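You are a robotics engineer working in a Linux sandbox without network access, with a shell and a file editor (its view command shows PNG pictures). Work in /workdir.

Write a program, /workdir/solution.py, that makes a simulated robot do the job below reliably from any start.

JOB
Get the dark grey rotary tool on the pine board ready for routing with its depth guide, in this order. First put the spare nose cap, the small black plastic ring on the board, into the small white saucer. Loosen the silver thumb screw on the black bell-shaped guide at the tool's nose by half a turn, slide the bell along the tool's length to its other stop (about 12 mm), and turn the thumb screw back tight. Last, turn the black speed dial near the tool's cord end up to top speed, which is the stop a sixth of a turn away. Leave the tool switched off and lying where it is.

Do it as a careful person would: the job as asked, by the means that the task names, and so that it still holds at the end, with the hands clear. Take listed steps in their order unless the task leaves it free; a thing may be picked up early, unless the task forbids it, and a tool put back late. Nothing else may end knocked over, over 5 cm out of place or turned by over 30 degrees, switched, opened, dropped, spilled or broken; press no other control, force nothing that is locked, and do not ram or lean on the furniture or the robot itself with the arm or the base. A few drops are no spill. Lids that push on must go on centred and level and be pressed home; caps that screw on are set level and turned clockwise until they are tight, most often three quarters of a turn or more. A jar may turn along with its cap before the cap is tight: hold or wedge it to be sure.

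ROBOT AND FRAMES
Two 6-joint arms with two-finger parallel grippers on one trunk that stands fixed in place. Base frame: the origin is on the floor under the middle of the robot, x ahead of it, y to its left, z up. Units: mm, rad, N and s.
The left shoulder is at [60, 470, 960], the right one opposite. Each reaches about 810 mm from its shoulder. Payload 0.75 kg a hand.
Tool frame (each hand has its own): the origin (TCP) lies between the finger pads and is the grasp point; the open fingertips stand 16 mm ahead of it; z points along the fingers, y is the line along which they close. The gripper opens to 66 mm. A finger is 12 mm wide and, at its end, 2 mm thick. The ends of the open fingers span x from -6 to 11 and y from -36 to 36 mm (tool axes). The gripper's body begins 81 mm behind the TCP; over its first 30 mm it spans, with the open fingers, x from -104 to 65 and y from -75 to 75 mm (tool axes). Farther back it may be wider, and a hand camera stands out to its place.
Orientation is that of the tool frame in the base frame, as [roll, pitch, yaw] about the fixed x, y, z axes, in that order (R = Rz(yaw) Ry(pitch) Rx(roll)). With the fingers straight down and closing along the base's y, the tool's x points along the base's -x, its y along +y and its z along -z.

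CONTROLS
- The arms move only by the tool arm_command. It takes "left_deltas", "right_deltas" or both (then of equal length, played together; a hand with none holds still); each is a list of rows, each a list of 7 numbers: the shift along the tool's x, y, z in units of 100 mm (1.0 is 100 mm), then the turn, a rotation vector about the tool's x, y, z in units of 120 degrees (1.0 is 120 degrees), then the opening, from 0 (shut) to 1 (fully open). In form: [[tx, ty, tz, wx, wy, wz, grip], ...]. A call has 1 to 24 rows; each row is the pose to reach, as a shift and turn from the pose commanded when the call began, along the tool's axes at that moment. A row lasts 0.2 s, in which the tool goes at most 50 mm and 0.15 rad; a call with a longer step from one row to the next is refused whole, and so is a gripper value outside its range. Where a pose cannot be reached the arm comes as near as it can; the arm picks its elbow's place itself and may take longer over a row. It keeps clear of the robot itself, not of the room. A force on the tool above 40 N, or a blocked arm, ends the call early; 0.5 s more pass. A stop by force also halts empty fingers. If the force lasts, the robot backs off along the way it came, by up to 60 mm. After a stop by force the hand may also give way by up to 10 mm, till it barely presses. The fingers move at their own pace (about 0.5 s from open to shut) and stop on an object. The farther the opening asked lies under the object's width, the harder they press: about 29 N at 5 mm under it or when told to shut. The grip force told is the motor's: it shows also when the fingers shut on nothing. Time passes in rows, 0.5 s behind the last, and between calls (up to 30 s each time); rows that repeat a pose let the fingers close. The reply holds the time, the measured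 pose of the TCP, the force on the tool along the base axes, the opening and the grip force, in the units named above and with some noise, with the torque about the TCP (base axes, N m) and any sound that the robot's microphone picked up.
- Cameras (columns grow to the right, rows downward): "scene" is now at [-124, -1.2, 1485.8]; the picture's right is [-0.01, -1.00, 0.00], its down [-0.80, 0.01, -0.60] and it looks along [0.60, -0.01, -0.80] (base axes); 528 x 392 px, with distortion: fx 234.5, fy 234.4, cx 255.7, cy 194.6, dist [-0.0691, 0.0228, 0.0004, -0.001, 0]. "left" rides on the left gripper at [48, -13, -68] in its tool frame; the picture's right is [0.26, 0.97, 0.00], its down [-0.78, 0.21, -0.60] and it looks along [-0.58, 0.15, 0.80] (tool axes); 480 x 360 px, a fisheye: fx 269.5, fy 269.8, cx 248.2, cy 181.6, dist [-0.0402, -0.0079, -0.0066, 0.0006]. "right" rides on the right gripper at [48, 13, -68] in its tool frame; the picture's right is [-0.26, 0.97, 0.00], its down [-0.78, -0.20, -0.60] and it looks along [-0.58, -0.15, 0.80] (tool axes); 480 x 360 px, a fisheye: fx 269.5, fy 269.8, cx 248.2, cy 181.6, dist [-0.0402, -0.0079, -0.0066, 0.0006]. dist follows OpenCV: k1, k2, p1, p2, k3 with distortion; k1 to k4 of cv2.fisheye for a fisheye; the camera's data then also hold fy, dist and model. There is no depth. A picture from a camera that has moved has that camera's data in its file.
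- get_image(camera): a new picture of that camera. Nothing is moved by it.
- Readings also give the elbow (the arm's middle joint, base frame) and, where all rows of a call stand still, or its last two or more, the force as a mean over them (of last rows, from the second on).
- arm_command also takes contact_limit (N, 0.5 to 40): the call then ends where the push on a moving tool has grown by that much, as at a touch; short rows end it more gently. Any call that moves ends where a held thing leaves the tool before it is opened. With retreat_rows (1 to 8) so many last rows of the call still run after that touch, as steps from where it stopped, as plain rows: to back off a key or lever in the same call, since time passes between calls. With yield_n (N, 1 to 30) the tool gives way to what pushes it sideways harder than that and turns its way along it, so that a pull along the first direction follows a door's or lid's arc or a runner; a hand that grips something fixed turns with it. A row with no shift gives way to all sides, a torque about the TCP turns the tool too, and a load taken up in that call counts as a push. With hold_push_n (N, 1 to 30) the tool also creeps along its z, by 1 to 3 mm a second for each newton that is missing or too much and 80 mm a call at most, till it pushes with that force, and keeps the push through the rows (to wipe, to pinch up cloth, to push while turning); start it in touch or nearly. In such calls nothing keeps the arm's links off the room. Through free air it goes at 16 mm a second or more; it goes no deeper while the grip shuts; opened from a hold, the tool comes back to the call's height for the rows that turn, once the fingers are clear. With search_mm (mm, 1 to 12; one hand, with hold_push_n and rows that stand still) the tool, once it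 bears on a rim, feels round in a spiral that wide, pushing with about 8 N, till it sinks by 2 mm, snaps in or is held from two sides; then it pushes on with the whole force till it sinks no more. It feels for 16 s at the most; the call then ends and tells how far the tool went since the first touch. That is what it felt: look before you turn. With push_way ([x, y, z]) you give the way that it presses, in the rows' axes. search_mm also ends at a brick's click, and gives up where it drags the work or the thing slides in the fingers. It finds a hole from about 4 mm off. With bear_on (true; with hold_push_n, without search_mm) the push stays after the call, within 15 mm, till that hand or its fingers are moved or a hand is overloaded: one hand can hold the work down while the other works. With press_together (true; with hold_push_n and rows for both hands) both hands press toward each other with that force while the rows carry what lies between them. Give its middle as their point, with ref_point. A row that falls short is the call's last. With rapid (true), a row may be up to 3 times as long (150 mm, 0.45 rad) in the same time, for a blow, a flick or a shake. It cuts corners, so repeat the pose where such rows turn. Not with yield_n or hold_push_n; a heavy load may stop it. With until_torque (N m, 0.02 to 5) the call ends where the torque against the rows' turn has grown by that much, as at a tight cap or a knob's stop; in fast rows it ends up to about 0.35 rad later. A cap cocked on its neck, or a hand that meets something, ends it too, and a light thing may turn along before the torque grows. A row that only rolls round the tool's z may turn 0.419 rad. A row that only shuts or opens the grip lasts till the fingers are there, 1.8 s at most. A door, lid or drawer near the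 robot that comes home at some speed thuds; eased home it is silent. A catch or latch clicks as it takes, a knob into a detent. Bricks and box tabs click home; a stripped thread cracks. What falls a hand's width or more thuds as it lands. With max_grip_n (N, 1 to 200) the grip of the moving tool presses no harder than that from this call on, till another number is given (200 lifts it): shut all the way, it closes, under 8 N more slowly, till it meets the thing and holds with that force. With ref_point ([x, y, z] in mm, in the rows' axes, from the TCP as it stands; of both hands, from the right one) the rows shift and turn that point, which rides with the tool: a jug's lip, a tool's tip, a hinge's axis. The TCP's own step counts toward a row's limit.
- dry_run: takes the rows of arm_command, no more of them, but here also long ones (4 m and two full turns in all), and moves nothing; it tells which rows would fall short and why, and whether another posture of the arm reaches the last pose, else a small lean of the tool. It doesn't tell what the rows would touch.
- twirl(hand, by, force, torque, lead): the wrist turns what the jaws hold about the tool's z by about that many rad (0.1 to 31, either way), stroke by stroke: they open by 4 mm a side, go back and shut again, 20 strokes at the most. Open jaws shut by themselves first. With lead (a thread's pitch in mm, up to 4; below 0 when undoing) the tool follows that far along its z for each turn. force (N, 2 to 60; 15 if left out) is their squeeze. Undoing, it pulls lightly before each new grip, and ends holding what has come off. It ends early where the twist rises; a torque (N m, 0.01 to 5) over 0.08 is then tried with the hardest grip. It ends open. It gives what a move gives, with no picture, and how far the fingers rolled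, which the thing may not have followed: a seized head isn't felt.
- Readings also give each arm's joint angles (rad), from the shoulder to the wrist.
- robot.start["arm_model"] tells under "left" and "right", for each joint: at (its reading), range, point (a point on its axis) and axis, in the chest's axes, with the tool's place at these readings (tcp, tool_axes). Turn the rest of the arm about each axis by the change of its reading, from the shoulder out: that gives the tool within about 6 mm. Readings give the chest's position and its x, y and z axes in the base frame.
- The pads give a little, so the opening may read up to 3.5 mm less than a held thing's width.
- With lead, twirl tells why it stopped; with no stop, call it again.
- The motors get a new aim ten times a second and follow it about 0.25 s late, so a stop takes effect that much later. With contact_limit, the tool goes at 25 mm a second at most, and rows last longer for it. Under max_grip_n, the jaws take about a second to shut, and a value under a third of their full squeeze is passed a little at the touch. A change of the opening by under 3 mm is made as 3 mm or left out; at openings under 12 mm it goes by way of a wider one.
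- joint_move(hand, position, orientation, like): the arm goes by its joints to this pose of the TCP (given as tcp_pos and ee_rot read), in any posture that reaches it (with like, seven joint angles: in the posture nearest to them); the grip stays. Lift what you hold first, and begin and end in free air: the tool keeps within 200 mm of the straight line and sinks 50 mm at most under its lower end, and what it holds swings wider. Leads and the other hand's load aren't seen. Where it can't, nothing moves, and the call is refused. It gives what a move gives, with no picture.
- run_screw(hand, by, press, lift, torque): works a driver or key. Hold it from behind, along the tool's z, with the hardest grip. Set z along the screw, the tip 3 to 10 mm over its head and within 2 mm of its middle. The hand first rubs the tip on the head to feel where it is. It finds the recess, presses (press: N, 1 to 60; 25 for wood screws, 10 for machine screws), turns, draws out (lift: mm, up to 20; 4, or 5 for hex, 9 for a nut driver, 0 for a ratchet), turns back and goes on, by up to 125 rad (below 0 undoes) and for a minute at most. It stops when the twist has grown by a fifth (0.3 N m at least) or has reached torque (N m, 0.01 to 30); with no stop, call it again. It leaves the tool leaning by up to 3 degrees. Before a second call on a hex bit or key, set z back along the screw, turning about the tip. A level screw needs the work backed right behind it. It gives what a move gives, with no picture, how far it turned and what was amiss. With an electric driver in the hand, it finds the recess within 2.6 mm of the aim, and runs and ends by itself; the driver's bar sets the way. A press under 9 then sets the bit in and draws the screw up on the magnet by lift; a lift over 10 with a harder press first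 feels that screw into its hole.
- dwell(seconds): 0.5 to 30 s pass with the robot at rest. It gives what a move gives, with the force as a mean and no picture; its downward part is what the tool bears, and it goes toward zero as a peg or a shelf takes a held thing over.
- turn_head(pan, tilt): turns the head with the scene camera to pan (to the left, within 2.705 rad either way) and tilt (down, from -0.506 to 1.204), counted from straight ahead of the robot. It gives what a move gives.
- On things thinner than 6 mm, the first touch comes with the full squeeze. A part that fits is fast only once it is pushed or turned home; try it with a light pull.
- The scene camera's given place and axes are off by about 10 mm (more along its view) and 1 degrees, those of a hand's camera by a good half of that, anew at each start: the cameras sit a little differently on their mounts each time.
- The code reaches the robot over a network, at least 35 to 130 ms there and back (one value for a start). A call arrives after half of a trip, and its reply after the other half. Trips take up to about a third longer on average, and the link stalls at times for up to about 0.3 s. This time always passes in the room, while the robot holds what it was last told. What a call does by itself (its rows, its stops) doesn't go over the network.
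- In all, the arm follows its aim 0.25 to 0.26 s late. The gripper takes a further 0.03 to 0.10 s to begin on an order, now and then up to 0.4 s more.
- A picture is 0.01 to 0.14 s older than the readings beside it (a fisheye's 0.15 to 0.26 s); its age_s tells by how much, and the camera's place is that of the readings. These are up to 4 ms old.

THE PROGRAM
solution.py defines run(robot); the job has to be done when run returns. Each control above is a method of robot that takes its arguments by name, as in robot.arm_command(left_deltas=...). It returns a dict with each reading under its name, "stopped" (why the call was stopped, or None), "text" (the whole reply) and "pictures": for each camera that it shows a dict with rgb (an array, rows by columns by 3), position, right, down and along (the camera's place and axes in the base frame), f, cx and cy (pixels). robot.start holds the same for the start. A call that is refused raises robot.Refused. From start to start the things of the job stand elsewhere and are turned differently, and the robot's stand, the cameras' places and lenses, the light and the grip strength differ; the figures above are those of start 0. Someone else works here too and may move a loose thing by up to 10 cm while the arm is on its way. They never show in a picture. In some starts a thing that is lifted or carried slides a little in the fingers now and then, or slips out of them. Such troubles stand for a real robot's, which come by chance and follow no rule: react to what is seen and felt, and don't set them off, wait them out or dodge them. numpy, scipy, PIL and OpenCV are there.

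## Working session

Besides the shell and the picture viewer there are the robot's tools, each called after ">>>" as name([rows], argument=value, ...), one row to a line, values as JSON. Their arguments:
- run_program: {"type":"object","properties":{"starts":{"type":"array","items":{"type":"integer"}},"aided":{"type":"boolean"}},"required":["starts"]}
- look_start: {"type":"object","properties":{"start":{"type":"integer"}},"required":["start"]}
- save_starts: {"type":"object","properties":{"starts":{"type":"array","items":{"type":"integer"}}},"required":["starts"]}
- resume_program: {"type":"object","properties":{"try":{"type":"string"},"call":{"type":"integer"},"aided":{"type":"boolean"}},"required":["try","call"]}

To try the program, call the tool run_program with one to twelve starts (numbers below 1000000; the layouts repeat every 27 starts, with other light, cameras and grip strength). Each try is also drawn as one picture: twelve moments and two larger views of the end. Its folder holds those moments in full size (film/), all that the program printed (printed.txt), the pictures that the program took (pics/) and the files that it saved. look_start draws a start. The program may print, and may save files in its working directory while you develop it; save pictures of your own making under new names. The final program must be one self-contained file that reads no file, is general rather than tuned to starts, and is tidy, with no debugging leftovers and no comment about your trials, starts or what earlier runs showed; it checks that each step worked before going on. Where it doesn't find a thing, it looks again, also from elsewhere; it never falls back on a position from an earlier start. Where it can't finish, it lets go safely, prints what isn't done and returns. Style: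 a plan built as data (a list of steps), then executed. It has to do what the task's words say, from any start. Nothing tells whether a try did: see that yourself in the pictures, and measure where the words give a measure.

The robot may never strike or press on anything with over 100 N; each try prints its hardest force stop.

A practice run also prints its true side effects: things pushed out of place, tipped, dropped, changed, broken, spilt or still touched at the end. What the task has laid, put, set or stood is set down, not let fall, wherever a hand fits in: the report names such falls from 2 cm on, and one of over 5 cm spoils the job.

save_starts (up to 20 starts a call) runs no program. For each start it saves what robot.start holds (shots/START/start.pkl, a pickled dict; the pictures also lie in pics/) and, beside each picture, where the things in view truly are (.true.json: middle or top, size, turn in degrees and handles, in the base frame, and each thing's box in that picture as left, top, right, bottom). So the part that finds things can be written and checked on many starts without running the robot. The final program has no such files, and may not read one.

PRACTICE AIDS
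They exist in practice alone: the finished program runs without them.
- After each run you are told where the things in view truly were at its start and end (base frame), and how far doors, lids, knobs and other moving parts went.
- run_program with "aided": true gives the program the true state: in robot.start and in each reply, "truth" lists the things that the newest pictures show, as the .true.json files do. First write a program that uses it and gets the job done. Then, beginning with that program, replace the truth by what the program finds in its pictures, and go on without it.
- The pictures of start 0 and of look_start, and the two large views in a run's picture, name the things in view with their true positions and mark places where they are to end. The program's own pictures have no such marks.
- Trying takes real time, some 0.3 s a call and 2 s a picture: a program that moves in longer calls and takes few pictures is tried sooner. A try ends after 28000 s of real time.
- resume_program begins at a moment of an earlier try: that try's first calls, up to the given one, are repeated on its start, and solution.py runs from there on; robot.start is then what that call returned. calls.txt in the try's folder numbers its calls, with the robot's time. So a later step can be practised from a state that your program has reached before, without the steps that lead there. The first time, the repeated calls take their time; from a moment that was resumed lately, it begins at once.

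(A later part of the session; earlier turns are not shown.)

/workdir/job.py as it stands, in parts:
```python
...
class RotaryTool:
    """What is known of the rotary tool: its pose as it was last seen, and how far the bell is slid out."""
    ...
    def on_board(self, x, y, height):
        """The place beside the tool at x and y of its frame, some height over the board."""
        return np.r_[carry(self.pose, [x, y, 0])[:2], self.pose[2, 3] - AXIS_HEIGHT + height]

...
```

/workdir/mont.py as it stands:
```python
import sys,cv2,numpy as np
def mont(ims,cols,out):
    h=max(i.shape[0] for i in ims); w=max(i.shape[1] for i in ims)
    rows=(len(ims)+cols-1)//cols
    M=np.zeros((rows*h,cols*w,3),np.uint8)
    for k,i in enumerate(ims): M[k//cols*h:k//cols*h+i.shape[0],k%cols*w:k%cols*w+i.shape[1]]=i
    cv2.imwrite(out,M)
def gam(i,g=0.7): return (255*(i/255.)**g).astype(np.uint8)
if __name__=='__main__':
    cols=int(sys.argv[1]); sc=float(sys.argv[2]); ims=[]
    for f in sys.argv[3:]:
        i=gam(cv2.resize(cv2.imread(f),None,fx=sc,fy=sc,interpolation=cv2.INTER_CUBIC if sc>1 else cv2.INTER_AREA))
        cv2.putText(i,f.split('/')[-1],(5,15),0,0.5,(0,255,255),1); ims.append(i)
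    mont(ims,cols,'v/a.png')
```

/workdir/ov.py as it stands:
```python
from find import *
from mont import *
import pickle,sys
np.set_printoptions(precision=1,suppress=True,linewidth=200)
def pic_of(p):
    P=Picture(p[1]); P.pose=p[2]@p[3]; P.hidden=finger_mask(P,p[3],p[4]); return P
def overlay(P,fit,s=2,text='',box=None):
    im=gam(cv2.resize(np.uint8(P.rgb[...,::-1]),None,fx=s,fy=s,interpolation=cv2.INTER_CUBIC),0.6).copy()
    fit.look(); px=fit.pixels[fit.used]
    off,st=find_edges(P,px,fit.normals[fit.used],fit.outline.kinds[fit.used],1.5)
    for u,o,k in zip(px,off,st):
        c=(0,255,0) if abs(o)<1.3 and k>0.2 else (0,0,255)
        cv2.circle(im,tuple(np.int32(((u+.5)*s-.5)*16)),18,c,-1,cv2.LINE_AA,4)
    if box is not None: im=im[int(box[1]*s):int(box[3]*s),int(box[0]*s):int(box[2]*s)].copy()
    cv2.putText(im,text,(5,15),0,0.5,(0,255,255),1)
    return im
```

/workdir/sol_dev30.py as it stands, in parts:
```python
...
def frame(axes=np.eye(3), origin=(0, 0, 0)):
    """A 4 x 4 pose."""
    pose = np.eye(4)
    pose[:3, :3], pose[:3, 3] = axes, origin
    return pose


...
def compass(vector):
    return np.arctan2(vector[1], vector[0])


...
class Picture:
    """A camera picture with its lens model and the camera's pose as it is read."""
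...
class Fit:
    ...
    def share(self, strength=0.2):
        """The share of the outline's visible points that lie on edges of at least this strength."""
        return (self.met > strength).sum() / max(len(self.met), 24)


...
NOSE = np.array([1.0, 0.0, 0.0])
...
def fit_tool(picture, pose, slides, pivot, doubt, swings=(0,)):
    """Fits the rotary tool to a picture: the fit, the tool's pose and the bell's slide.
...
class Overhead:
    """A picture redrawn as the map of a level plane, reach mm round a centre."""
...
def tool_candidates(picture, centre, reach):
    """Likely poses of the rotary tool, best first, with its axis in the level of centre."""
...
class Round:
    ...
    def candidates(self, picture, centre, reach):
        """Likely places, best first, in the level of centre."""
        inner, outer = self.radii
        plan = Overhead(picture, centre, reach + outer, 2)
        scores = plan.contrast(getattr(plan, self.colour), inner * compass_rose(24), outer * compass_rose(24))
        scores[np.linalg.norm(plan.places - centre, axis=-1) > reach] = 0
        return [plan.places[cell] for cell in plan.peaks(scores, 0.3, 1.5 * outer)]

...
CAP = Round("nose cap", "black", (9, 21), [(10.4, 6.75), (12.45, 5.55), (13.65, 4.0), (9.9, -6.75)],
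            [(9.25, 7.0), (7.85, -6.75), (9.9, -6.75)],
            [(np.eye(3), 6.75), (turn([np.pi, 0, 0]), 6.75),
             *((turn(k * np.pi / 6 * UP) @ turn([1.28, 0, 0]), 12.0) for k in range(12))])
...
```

```bash
cd /workdir && cp solution.py sol_final31.py; ls runs/031_start118/ runs/031_start118/pics | head -70 | tr '\n' ' '; echo; head -90 runs/031_start118/calls.txt | cut -c1-90 | grep -v arm_command | head -60; sed -n 75,140p find.py
```

```text
runs/031_start118/: calls.txt film film.png pics printed.txt solution.py  runs/031_start118/pics: 000_left.json 000_left.png 000_right.json 000_right.png 000_scene.json 000_scene.png 009_scene.json 009_scene.png 012_left.json 012_left.png 015_left.json 015_left.png 017_left.json 017_left.png 020_right.json 020_right.png 022_right.json 022_right.png 025_right.json 025_right.png 029_right.json 029_right.png 032_right.json 032_right.png 036_right.json 036_right.png 038_right.json 038_right.png 042_right.json 042_right.png 045_right.json 045_right.png 048_right.json 048_right.png 051_right.json 051_right.png 054_right.json 054_right.png 058_right.json 058_right.png 061_right.json 061_right.png 065_right.json 065_right.png 067_right.json 067_right.png 070_right.json 070_right.png 078_scene.json 078_scene.png 080_left.json 080_left.png 083_right.json 083_right.png 085_right.json 085_right.png 088_right.json 088_right.png 091_right.json 091_right.png 094_right.json 
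1 0.8 s joint_move
2 1.6 s joint_move
6 13.3 s turn_head
7 13.4 s get_image
10 18.5 s get_image
12 20.5 s get_image
14 22.5 s get_image
16 39.9 s get_image
18 43.3 s get_image
20 53.0 s get_image
23 60.9 s get_image
25 69.9 s get_image
28 75.0 s get_image
30 78.8 s get_image
33 86.2 s get_image
35 95.2 s get_image
37 103.6 s get_image
39 114.7 s get_image
41 122.9 s get_image
44 131.6 s get_image
46 141.7 s get_image
49 151.5 s get_image
51 158.1 s get_image
53 162.2 s get_image
54 166.3 s joint_move
55 167.2 s joint_move
59 178.0 s turn_head
60 178.2 s get_image
62 182.1 s get_image
64 198.4 s get_image
66 201.7 s get_image
68 211.4 s get_image
71 219.5 s get_image
73 227.0 s get_image
76 232.1 s get_image
78 236.6 s get_image
80 243.8 s get_image
82 253.3 s get_image
84 263.2 s get_image
86 269.7 s get_image
88 273.6 s get_image
90 275.9 s get_image
        self.name, self.colour, self.radii, self.rings, self.stances = name, colour, radii, rings, stances
        self.height = stances[0][1]
        self.skin = np.concatenate([radius * compass_rose(96) + height * UP for radius, height in wall])

    def outline(self, eye):
        """The thing's edges as seen from a point of its own frame."""
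        outline, sight = Outline(), unit(-eye)
        seen = (self.skin - eye) @ axes_round(sight).T
        flat = np.float32(seen[:, :2] / seen[:, 2:])
        hull = cv2.convexHull(flat, clockwise=True, returnPoints=False).ravel()
        hull = np.r_[hull, hull[0]]
        run = np.r_[0, np.linalg.norm(np.diff(flat[hull], axis=0), axis=1).cumsum()]
        corners = np.transpose([np.interp(np.linspace(0, run[-1], 145), run, axis) for axis in self.skin[hull].T])
        outline.add(DARK if self.colour == "black" else WHITE, corners[1::3], unit(corners[2::3] - corners[:-1:3]))
        for radius, height in self.rings:
            outline.circle(EITHER, height * UP, radius, 32, np.sign(height) * sight[2] < -0.3)
        return outline.close()

    def candidates(self, picture, centre, reach):
        """Likely places, best first, in the level of centre."""
        inner, outer = self.radii
        plan = Overhead(picture, centre, reach + outer, 2)
        scores = plan.contrast(getattr(plan, self.colour), inner * compass_rose(24), outer * compass_rose(24))
        scores[np.linalg.norm(plan.places - centre, axis=-1) > reach] = 0
        return [plan.places[cell] for cell in plan.peaks(scores, 0.3, 1.5 * outer)]

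    def measure(self, picture, place, axes, height, doubt):
        """Fits the thing in one stance near a guessed place, whose distance is known to within doubt."""
        pose, eye = frame(axes, place), picture.pose[:3, 3]
        shifts, outline = axes_round(unit(place - eye)), self.outline(carry(invert(pose), eye))

        def model(x):
            return invert(picture.pose) @ frame(turn(x[3:]) @ axes, place + x[:3] @ shifts), outline

        span = np.linspace(-0.3, 0.3, 25) * self.radii[1]
        steps = grid(span, span, np.linspace(-2 * doubt, 2 * doubt, 9))
        fit = Fit(picture, model, np.zeros(6), [8, 8, doubt, 0.04, 0.04, 0.15 * np.hypot(*axes[:2, 2]) + 0.01])
        fit.search(steps).search(steps / 3).refine()
        pose = picture.pose @ model(fit.x)[0]
        return Sighting(pose[:3, 3], pose[:3, :3], height, fit.share(0.5))

    def recognise(self, picture, guesses):
        """The best sighting of the thing in any stance at some guessed places, or None."""
        sightings = [self.measure(picture, guess + (height - self.height) * UP, axes, height, 10)
                     for guess in guesses for axes, height in self.stances]
        return max((seen for seen in sightings if seen.share > 0.62), key=lambda seen: seen.share, default=None)

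    def track(self, picture, known, doubt):
        """A new sighting near a known one, or that one where the colour shows but no clear edge; else None."""
        patches = self.candidates(picture, known.place, 25)[:1]
        for guess in (known.place, *patches):
            seen = self.measure(picture, guess, known.axes, known.height, doubt)
            if seen.share > 0.55:
                return seen
        return known if patches else None


CAP = Round("nose cap", "black", (9, 21), [(10.4, 6.75), (12.45, 5.55), (13.65, 4.0), (9.9, -6.75)],
            [(9.25, 7.0), (7.85, -6.75), (9.9, -6.75)],
            [(np.eye(3), 6.75), (turn([np.pi, 0, 0]), 6.75),
             *((turn(k * np.pi / 6 * UP) @ turn([1.28, 0, 0]), 12.0) for k in range(12))])
SAUCER = Round("saucer", "white", (33, 52), [(42.0, 0), (42.0, -1.5), (40.7, -7), (38.8, -13), (34.1, -19)],
               [], [(np.eye(3), 30.0)])
```

View /workdir/runs/031_start118/film.png

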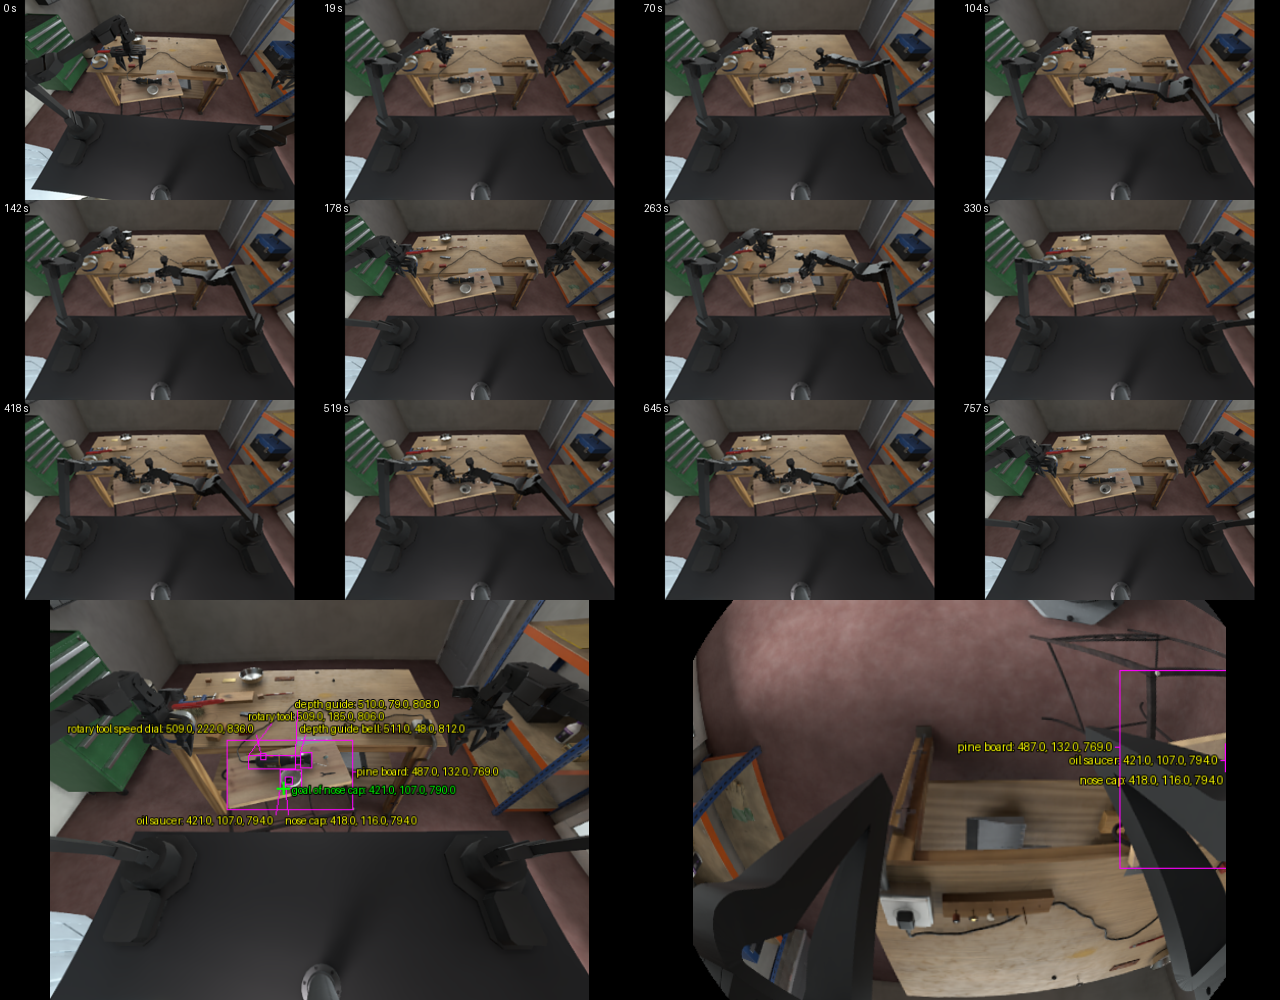

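```bash
cd /workdir && python3 - <<'E'
from ov import *
import glob
ims=[]
for n in ['009_scene','017_left','025_right','029_right','032_right','036_right','038_right','088_right','091_right']:
    im=gam(cv2.imread(f'runs/031_start118/pics/{n}.png'),0.7); im=cv2.resize(im,(480,360)); cv2.putText(im,n,(5,15),0,0.5,(0,255,255),1); ims.append(im)
mont(ims,3,'v/a.png')
E
ls runs/031_start118/pics | grep png | sed -n 24,45p | tr '\n' ' '; cat runs/031_start118/pics/029_right.json
```

```text
070_right.png 078_scene.png 080_left.png 083_right.png 085_right.png 088_right.png 091_right.png 094_right.png 097_right.png 099_right.png 102_right.png 104_right.png 107_right.png 109_right.png 111_right.png 113_right.png 120_right.png 127_right.png 132_left.png 134_left.png 136_left.png 139_left.png {"position": [475.7, -155.0, 961.1], "right": [-0.3611, 0.9304, 0.063], "down": [0.6215, 0.1899, 0.7601], "along": [0.6952, 0.3137, -0.6469], "f": 269.5, "cx": 248.2, "cy": 181.6, "fy": 269.8, "dist": [-0.0402, -0.0079, -0.0066, 0.0006], "model": "fisheye", "age_s": 0.191}
```

View /workdir/v/a.png

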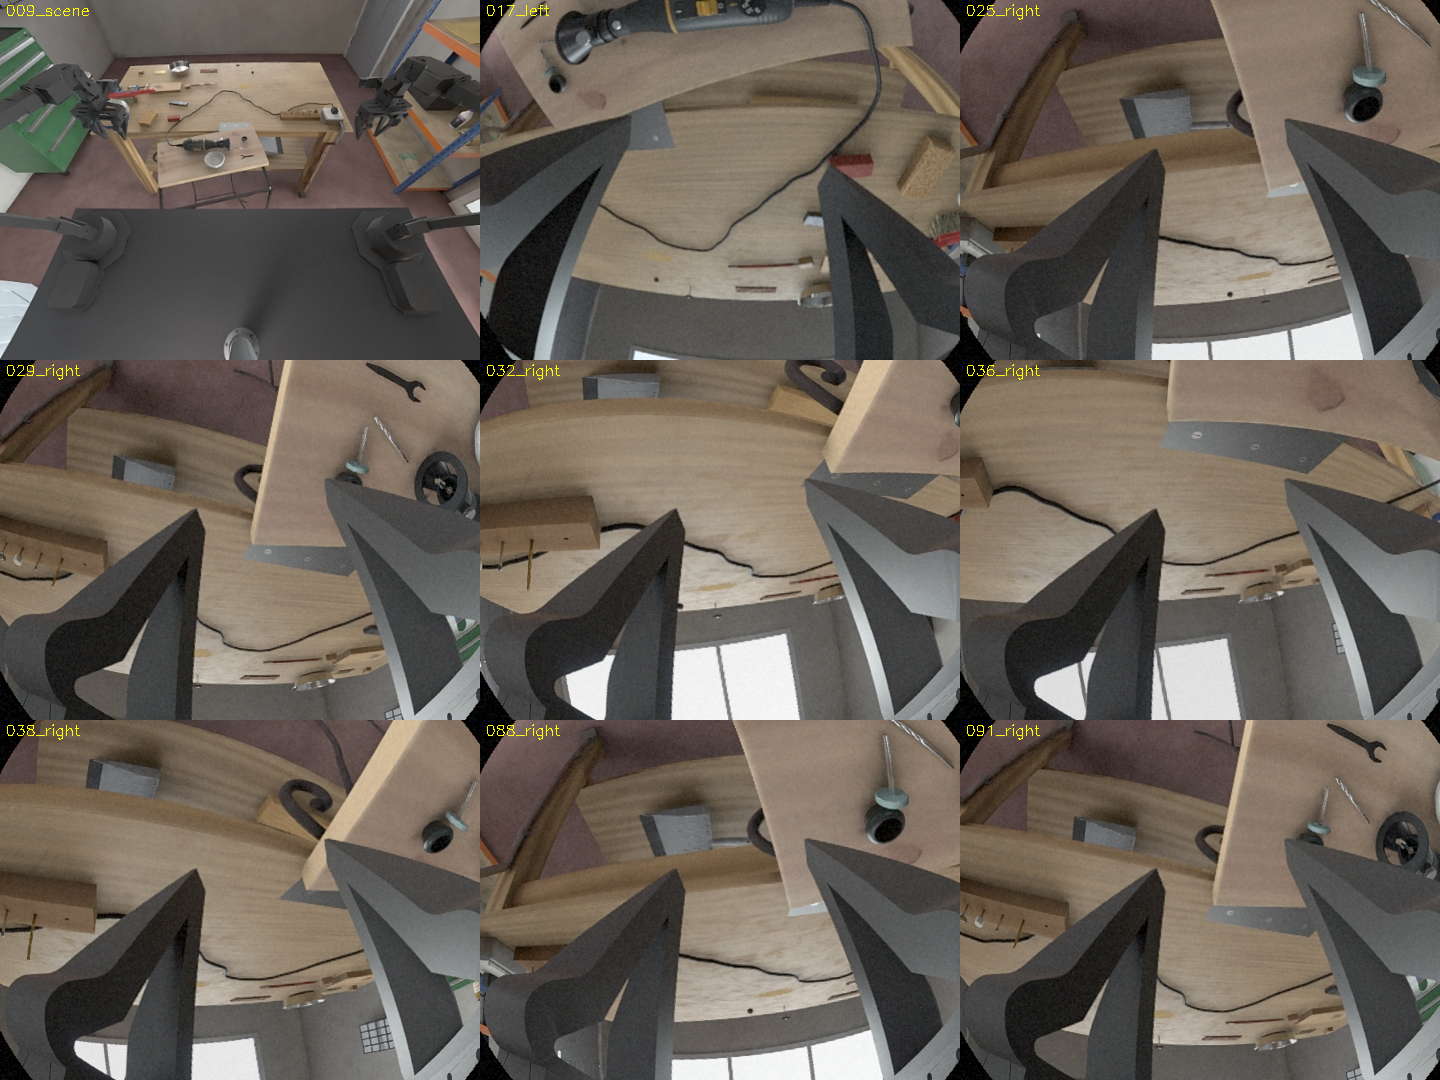

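```bash
cd /workdir && cat > t_sc.py <<'E'
from ov import *
from job import *
import json,glob,find
def load(f):
    d=json.load(open(f[:-4]+'.json')); d['rgb']=cv2.imread(f)[...,::-1]; return Picture(d)
old=Overhead.peaks
def pk(self,s,l,a):
    c=old(self,s,l,a); pk.last=[s[x] for x in c]; return c
Overhead.peaks=pk
for r in sys.argv[1:]:
    fs=sorted(glob.glob(r+'/pics/*_scene.png'))[1:]
    for f in fs[:1]:
        P=load(f); c=tool_candidates(P,np.array([500,0,810.]),350)
        print(r[5:],' | '.join('%s %4.0f %.2f'%(p[:3,3].round(),np.degrees(compass(p[:3,0])),s) for p,s in zip(c[::2],pk.last)))
E
python3 t_sc.py runs/031_start* runs/030_start* runs/029_start{10,37,64} runs/028_start* runs/027_start*; python3 - <<'E'
import cv2
from mont import *
im=gam(cv2.imread('/workdir/runs/031_start118/pics/009_scene.png'),0.7)[50:230,90:400]
cv2.imwrite('/workdir/v/a.png',cv2.resize(im,None,fx=4,fy=4,interpolation=cv2.INTER_CUBIC))
E
```

```text
031_start108 [532.  13. 814.]  -90 0.96 | [295. 267. 814.] -158 0.44
031_start109 [460.  85. 814.]  -90 0.96 | [ 630. -402.  814.]  -83 0.49 | [899. 328. 814.]  -75 0.45 | [ 501. -522.  814.] -142 0.41
031_start110 [516.  -7. 814.]  -90 0.96
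031_start111 [500.  21. 814.]  -90 0.93 | [267. 267. 814.] -158 0.42
031_start112 [492.  21. 814.]  -90 0.97 | [ 674. -458.  814.]  -83 0.44
031_start113 [464.  25. 814.]  -90 0.97 | [538. 170. 814.]  -83 0.49
031_start114 [516. -23. 814.]  -90 0.94
031_start115 [488.  93. 814.]  -90 0.96
031_start116 [488. -19. 814.]  -90 0.97
031_start117 [516.  41. 814.]  -90 0.91
031_start118 [560. 207. 814.]   90 0.92
031_start119 [496.  45. 814.]  -90 0.94 | [ 267. -245.  814.] -120 0.49
030_start34 [504.  53. 814.]  -90 0.93
030_start61 [498. 114. 814.]  -83 0.94 | [ 661. -415.  814.]   60 0.55 | [797. 364. 814.] -105 0.48 | [431. 431. 814.] -150 0.44
030_start66 [520.  37. 814.]  -90 0.96
030_start67 [504. -27. 814.]  -90 0.95 | [531. 383. 814.] -120 0.41 | [ 283. -281.  814.] -112 0.40
030_start68 [492.  21. 814.]  -90 0.93 | [515. 407. 814.] -112 0.58 | [ 275. -253.  814.] -112 0.45 | [494. 158. 814.]  -98 0.44
030_start75 [456.  93. 814.]  -90 0.94 | [ 511. -525.  814.] -135 0.46
030_start88 [532. 105. 814.]  -90 0.94 | [ 587. -525.  814.] -135 0.45
030_start91 [492.  69. 814.]  -90 0.97
030_start98 [572.  25. 814.]  -90 0.97 | [381. 309. 814.]   22 0.43
029_start10 [530.  86. 814.]  -83 0.94
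029_start37 [492.  93. 814.]  -90 0.96 | [ 674. -421.  814.]   53 0.50
029_start64 [516.  77. 814.]  -90 0.94 | [ 561. -522.  814.] -142 0.41
028_start54 [492.  17. 814.]  -90 0.95 | [514. 405. 814.] -128 0.53 | [ 325. -135.  814.]   60 0.42
028_start55 [448.  65. 814.]  -90 0.95 | [ 475. -513.  814.] -150 0.43
028_start56 [496.  -7. 814.]  -90 0.98
028_start57 [516.  37. 814.]  -90 0.94
028_start58 [516. 175. 814.]   90 0.92 | [ 295. -257.  814.] -112 0.50 | [522. 417. 814.] -128 0.50
028_start59 [456.  21. 814.]  -90 0.93
028_start60 [508. -23. 814.]  -90 0.96
028_start61 [498. 114. 814.]  -83 0.94 | [ 661. -415.  814.]   60 0.55 | [797. 364. 814.] -105 0.48 | [431. 431. 814.] -150 0.44
028_start62 [516. 127. 814.]   90 0.87 | [ 589. -505.  814.]  -60 0.50 | [523. 391. 814.] -112 0.47 | [514. 158. 814.]  -98 0.40
028_start63 [504.  21. 814.]  -90 0.97 | [208. 495. 814.]   15 0.44
028_start64 [516.  77. 814.]  -90 0.94 | [ 561. -522.  814.] -142 0.41
028_start65 [488.  33. 814.]  -90 0.94
027_start40 [524. -31. 814.]  -90 0.98 | [225. 505. 814.]   30 0.51
027_start45 [516. -23. 814.]  -90 0.94
027_start46 [520.  37. 814.]  -90 0.92
027_start47 [500.  57. 814.]  -90 0.93 | [ 279. -241.  814.] -112 0.43
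027_start48 [480.  93. 814.]  -90 0.95 | [810. 346. 814.]  -98 0.41
027_start49 [500.  17. 814.]  -90 0.96 | [ 678. -458.  814.]  -83 0.48 | [566. 170. 814.]  -83 0.43
027_start50 [508. -19. 814.]  -90 0.96
027_start52 [488.  41. 814.]  -90 0.98
027_start53 [522.  18. 814.]  -83 0.94 | [287. 271. 814.] -158 0.41
```

View /workdir/v/a.png

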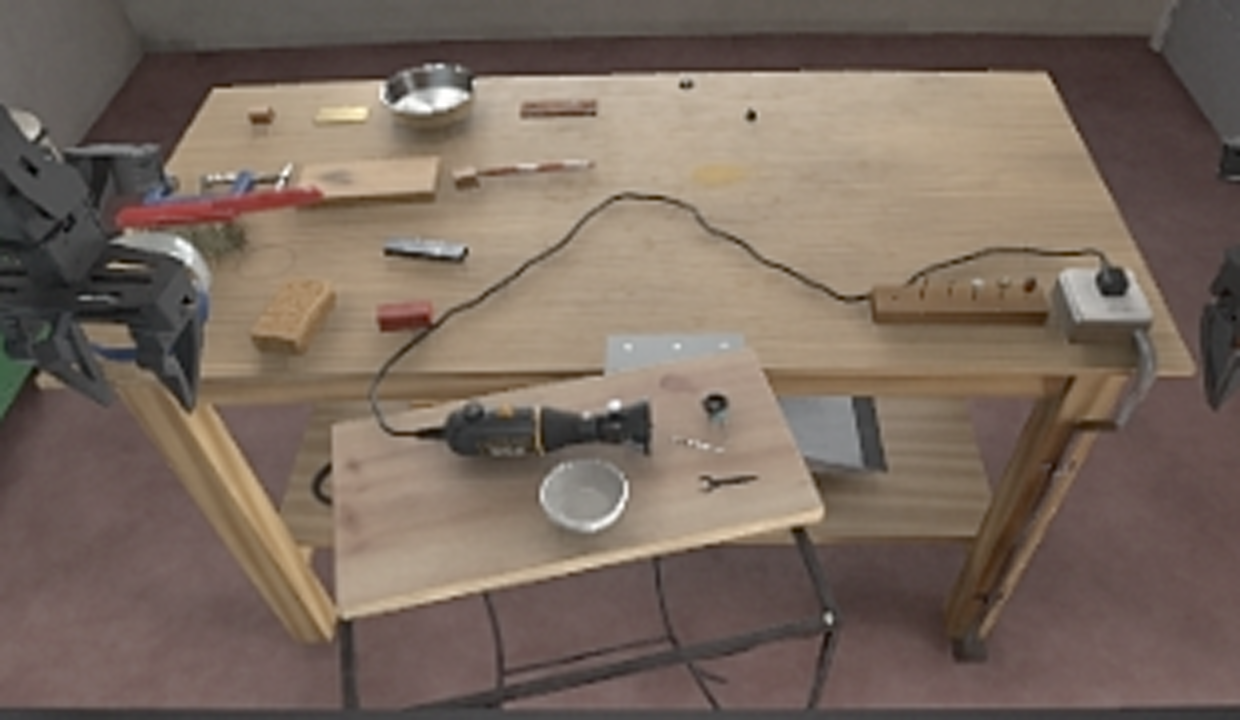

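```bash
cd /workdir && cat > t_sc2.py <<'E'
from ov import *
from job import *
import json,glob,find
from multiprocessing import Pool
def load(f):
    d=json.load(open(f[:-4]+'.json')); d['rgb']=cv2.imread(f)[...,::-1]; return Picture(d)
L={1:(460,77),21:(460,77),24:(460,77),5:(460,27),20:(460,27),7:(510,77),10:(510,77),17:(560,27),**{k:(510,-23) for k in (2,6,8,13,18,23)}}
def one(r):
    f=sorted(glob.glob(r+'/pics/*_scene.png'))[1]; s=np.array(L.get(int(r.split('start')[1])%27,(510,27)))
    P=load(f); c=tool_candidates(P,np.array([500,0,810.]),350)[:2]
    if c[0][1,0]>0: c=c[::-1]; rev='REV'
    else: rev='   '
    fs=[fit_tool(P,p,[0],-75*NOSE,4) for p in c]
    t=RotaryTool(frame(c[0][:3,:3],[*s,809]))
    caps=CAP.candidates(P,t.on_board(-40,0,CAP.height),300)
    return '%s %s %.2f %.2f err %s caps %s'%(r[5:],rev,fs[0][0].share(),fs[1][0].share(),(c[0][:2,3]-s).round(),' '.join('(%d,%d)'%tuple(x[:2]-s-[55,-103]) for x in caps))
if __name__=='__main__':
    print('\n'.join(Pool(2).map(one,sys.argv[1:])))
E
OMP_NUM_THREADS=1 python3 t_sc2.py runs/031_start* runs/030_start* runs/029_start{10,37} runs/028_start* runs/027_start*
```

```text
031_start108     0.86 0.44 err [ 22. -14.] caps (30,-24) (20,243) (-28,55) (14,187)
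031_start109     0.85 0.45 err [0. 8.] caps (-4,3) (-12,269) (-38,311) (-56,85)
031_start110     0.87 0.46 err [ 6. 16.] caps (4,11) (-46,89) (-68,-114) (-2,269)
031_start111     0.64 0.50 err [-10.  -6.] caps (-18,-4) (-22,247) (-80,-140) (-20,-140)
031_start112     0.80 0.49 err [-18.  -6.] caps (-18,-10) (-30,249) (-68,65) (-14,-154)
031_start113     0.85 0.43 err [ 4. -2.] caps (0,-10) (-12,255) (-106,407) (-50,-156)
031_start114     0.85 0.41 err [6. 0.] caps (10,-10) (-42,67) (-30,299) (0,253)
031_start115     0.74 0.52 err [-22.  16.] caps (-14,15) (-220,391) (-34,277) (-10,-148)
031_start116     0.83 0.44 err [-22.   4.] caps (-10,1) (-68,77) (-26,259) (-14,-116)
031_start117     0.80 0.44 err [ 6. 14.] caps (6,9) (-68,-138) (0,-138) (-50,87)
031_start118 REV 0.87 0.52 err [ 50. -20.] caps (58,-32) (14,287) (-164,369) (-50,395)
031_start119     0.85 0.44 err [-14.  18.] caps (0,11) (-16,279) (-78,-138) (-60,93)
030_start34     0.77 0.43 err [ -6. -24.] caps (-2,-24) (-194,365) (-12,237) (-276,323)
030_start61     0.78 0.48 err [-12.  37.] caps (-13,33) (-31,299) (-81,-144) (-15,-144)
030_start66     0.85 0.51 err [10. 10.] caps (16,3) (-58,-148) (-38,83) (16,-148)
030_start67     0.84 0.46 err [-6. -4.] caps (-2,-8) (-56,67) (-76,-130) (-12,249)
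030_start68     0.77 0.45 err [-18.  -6.] caps (-10,-8) (-16,-154) (-78,-156) (-310,-14)
030_start75     0.85 0.45 err [-4. 16.] caps (2,9) (-12,277) (-60,-156) (-38,319)
030_start88     0.83 0.39 err [22. 28.] caps (20,15) (14,287) (-60,-152) (-188,407)
030_start91     0.87 0.49 err [-18.  -8.] caps (-24,255) (-16,-8) (-52,297) (-208,377)
030_start98     0.83 0.47 err [12. -2.] caps (14,-10) (14,255) (-36,69) (-82,-148)
029_start10     0.85 0.45 err [20.  9.] caps (14,0) (0,271) (-199,391) (-29,313)
029_start37     0.83 0.49 err [-18.  16.] caps (-10,15) (-26,279) (-78,-154) (-14,-154)
028_start54     0.77 0.54 err [-18. -10.] caps (-14,-6) (-82,-152) (-16,-152) (-46,295)
028_start55     0.79 0.47 err [-12. -12.] caps (-12,-10) (-18,251) (-174,377) (-106,395)
028_start56     0.83 0.36 err [-14.  16.] caps (-68,85) (-14,9) (-76,-116) (-10,-116)
028_start57     0.80 0.48 err [ 6. 10.] caps (12,1) (-4,263) (-32,309) (-44,77)
028_start58 REV 0.85 0.49 err [ 6. -2.] caps (14,-4) (-34,305) (-54,-152) (-6,261)
028_start59     0.84 0.51 err [-4. -6.] caps (-2,-16) (-16,247) (-56,255) (-56,63)
028_start60     0.80 0.35 err [-2.  0.] caps (6,-8) (-50,71) (0,255) (-72,-126)
028_start61     0.78 0.49 err [-12.  37.] caps (-13,33) (-31,299) (-81,-144) (-15,-144)
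028_start62 REV 0.81 0.49 err [6. 0.] caps (6,5) (-64,-118) (0,-118) (-36,307)
028_start63     0.83 0.40 err [-6. -6.] caps (-12,-10) (-12,249) (-56,69) (-84,-152)
028_start64     0.83 0.44 err [6. 0.] caps (10,-2) (-44,265) (-192,385) (-270,343)
028_start65     0.81 0.46 err [-22.   6.] caps (-18,0) (-74,77) (-26,-142) (-90,-142)
027_start40     0.83 0.41 err [14. -8.] caps (-40,63) (2,241) (12,-14) (-60,-134)
027_start45     0.83 0.43 err [6. 0.] caps (14,-10) (-48,67) (-2,253) (-28,301)
027_start46     0.85 0.45 err [10. 10.] caps (20,0) (-36,79) (6,269) (-24,311)
027_start47     0.85 0.42 err [40. 30.] caps (40,15) (30,285) (4,331) (42,-136)
027_start48     0.84 0.47 err [20. 16.] caps (30,3) (-86,423) (12,277) (-28,83)
027_start49     0.77 0.49 err [-10. -10.] caps (-22,243) (-4,-12) (-58,65) (-104,393)
027_start50     0.81 0.51 err [-2.  4.] caps (6,1) (-12,257) (-60,-120) (-50,75)
027_start52     0.86 0.50 err [-22.  14.] caps (-26,11) (-30,271) (-72,89) (-94,-132)
027_start53     0.81 0.45 err [12. -9.] caps (10,-16) (-7,247) (-33,295) (-45,61)
```

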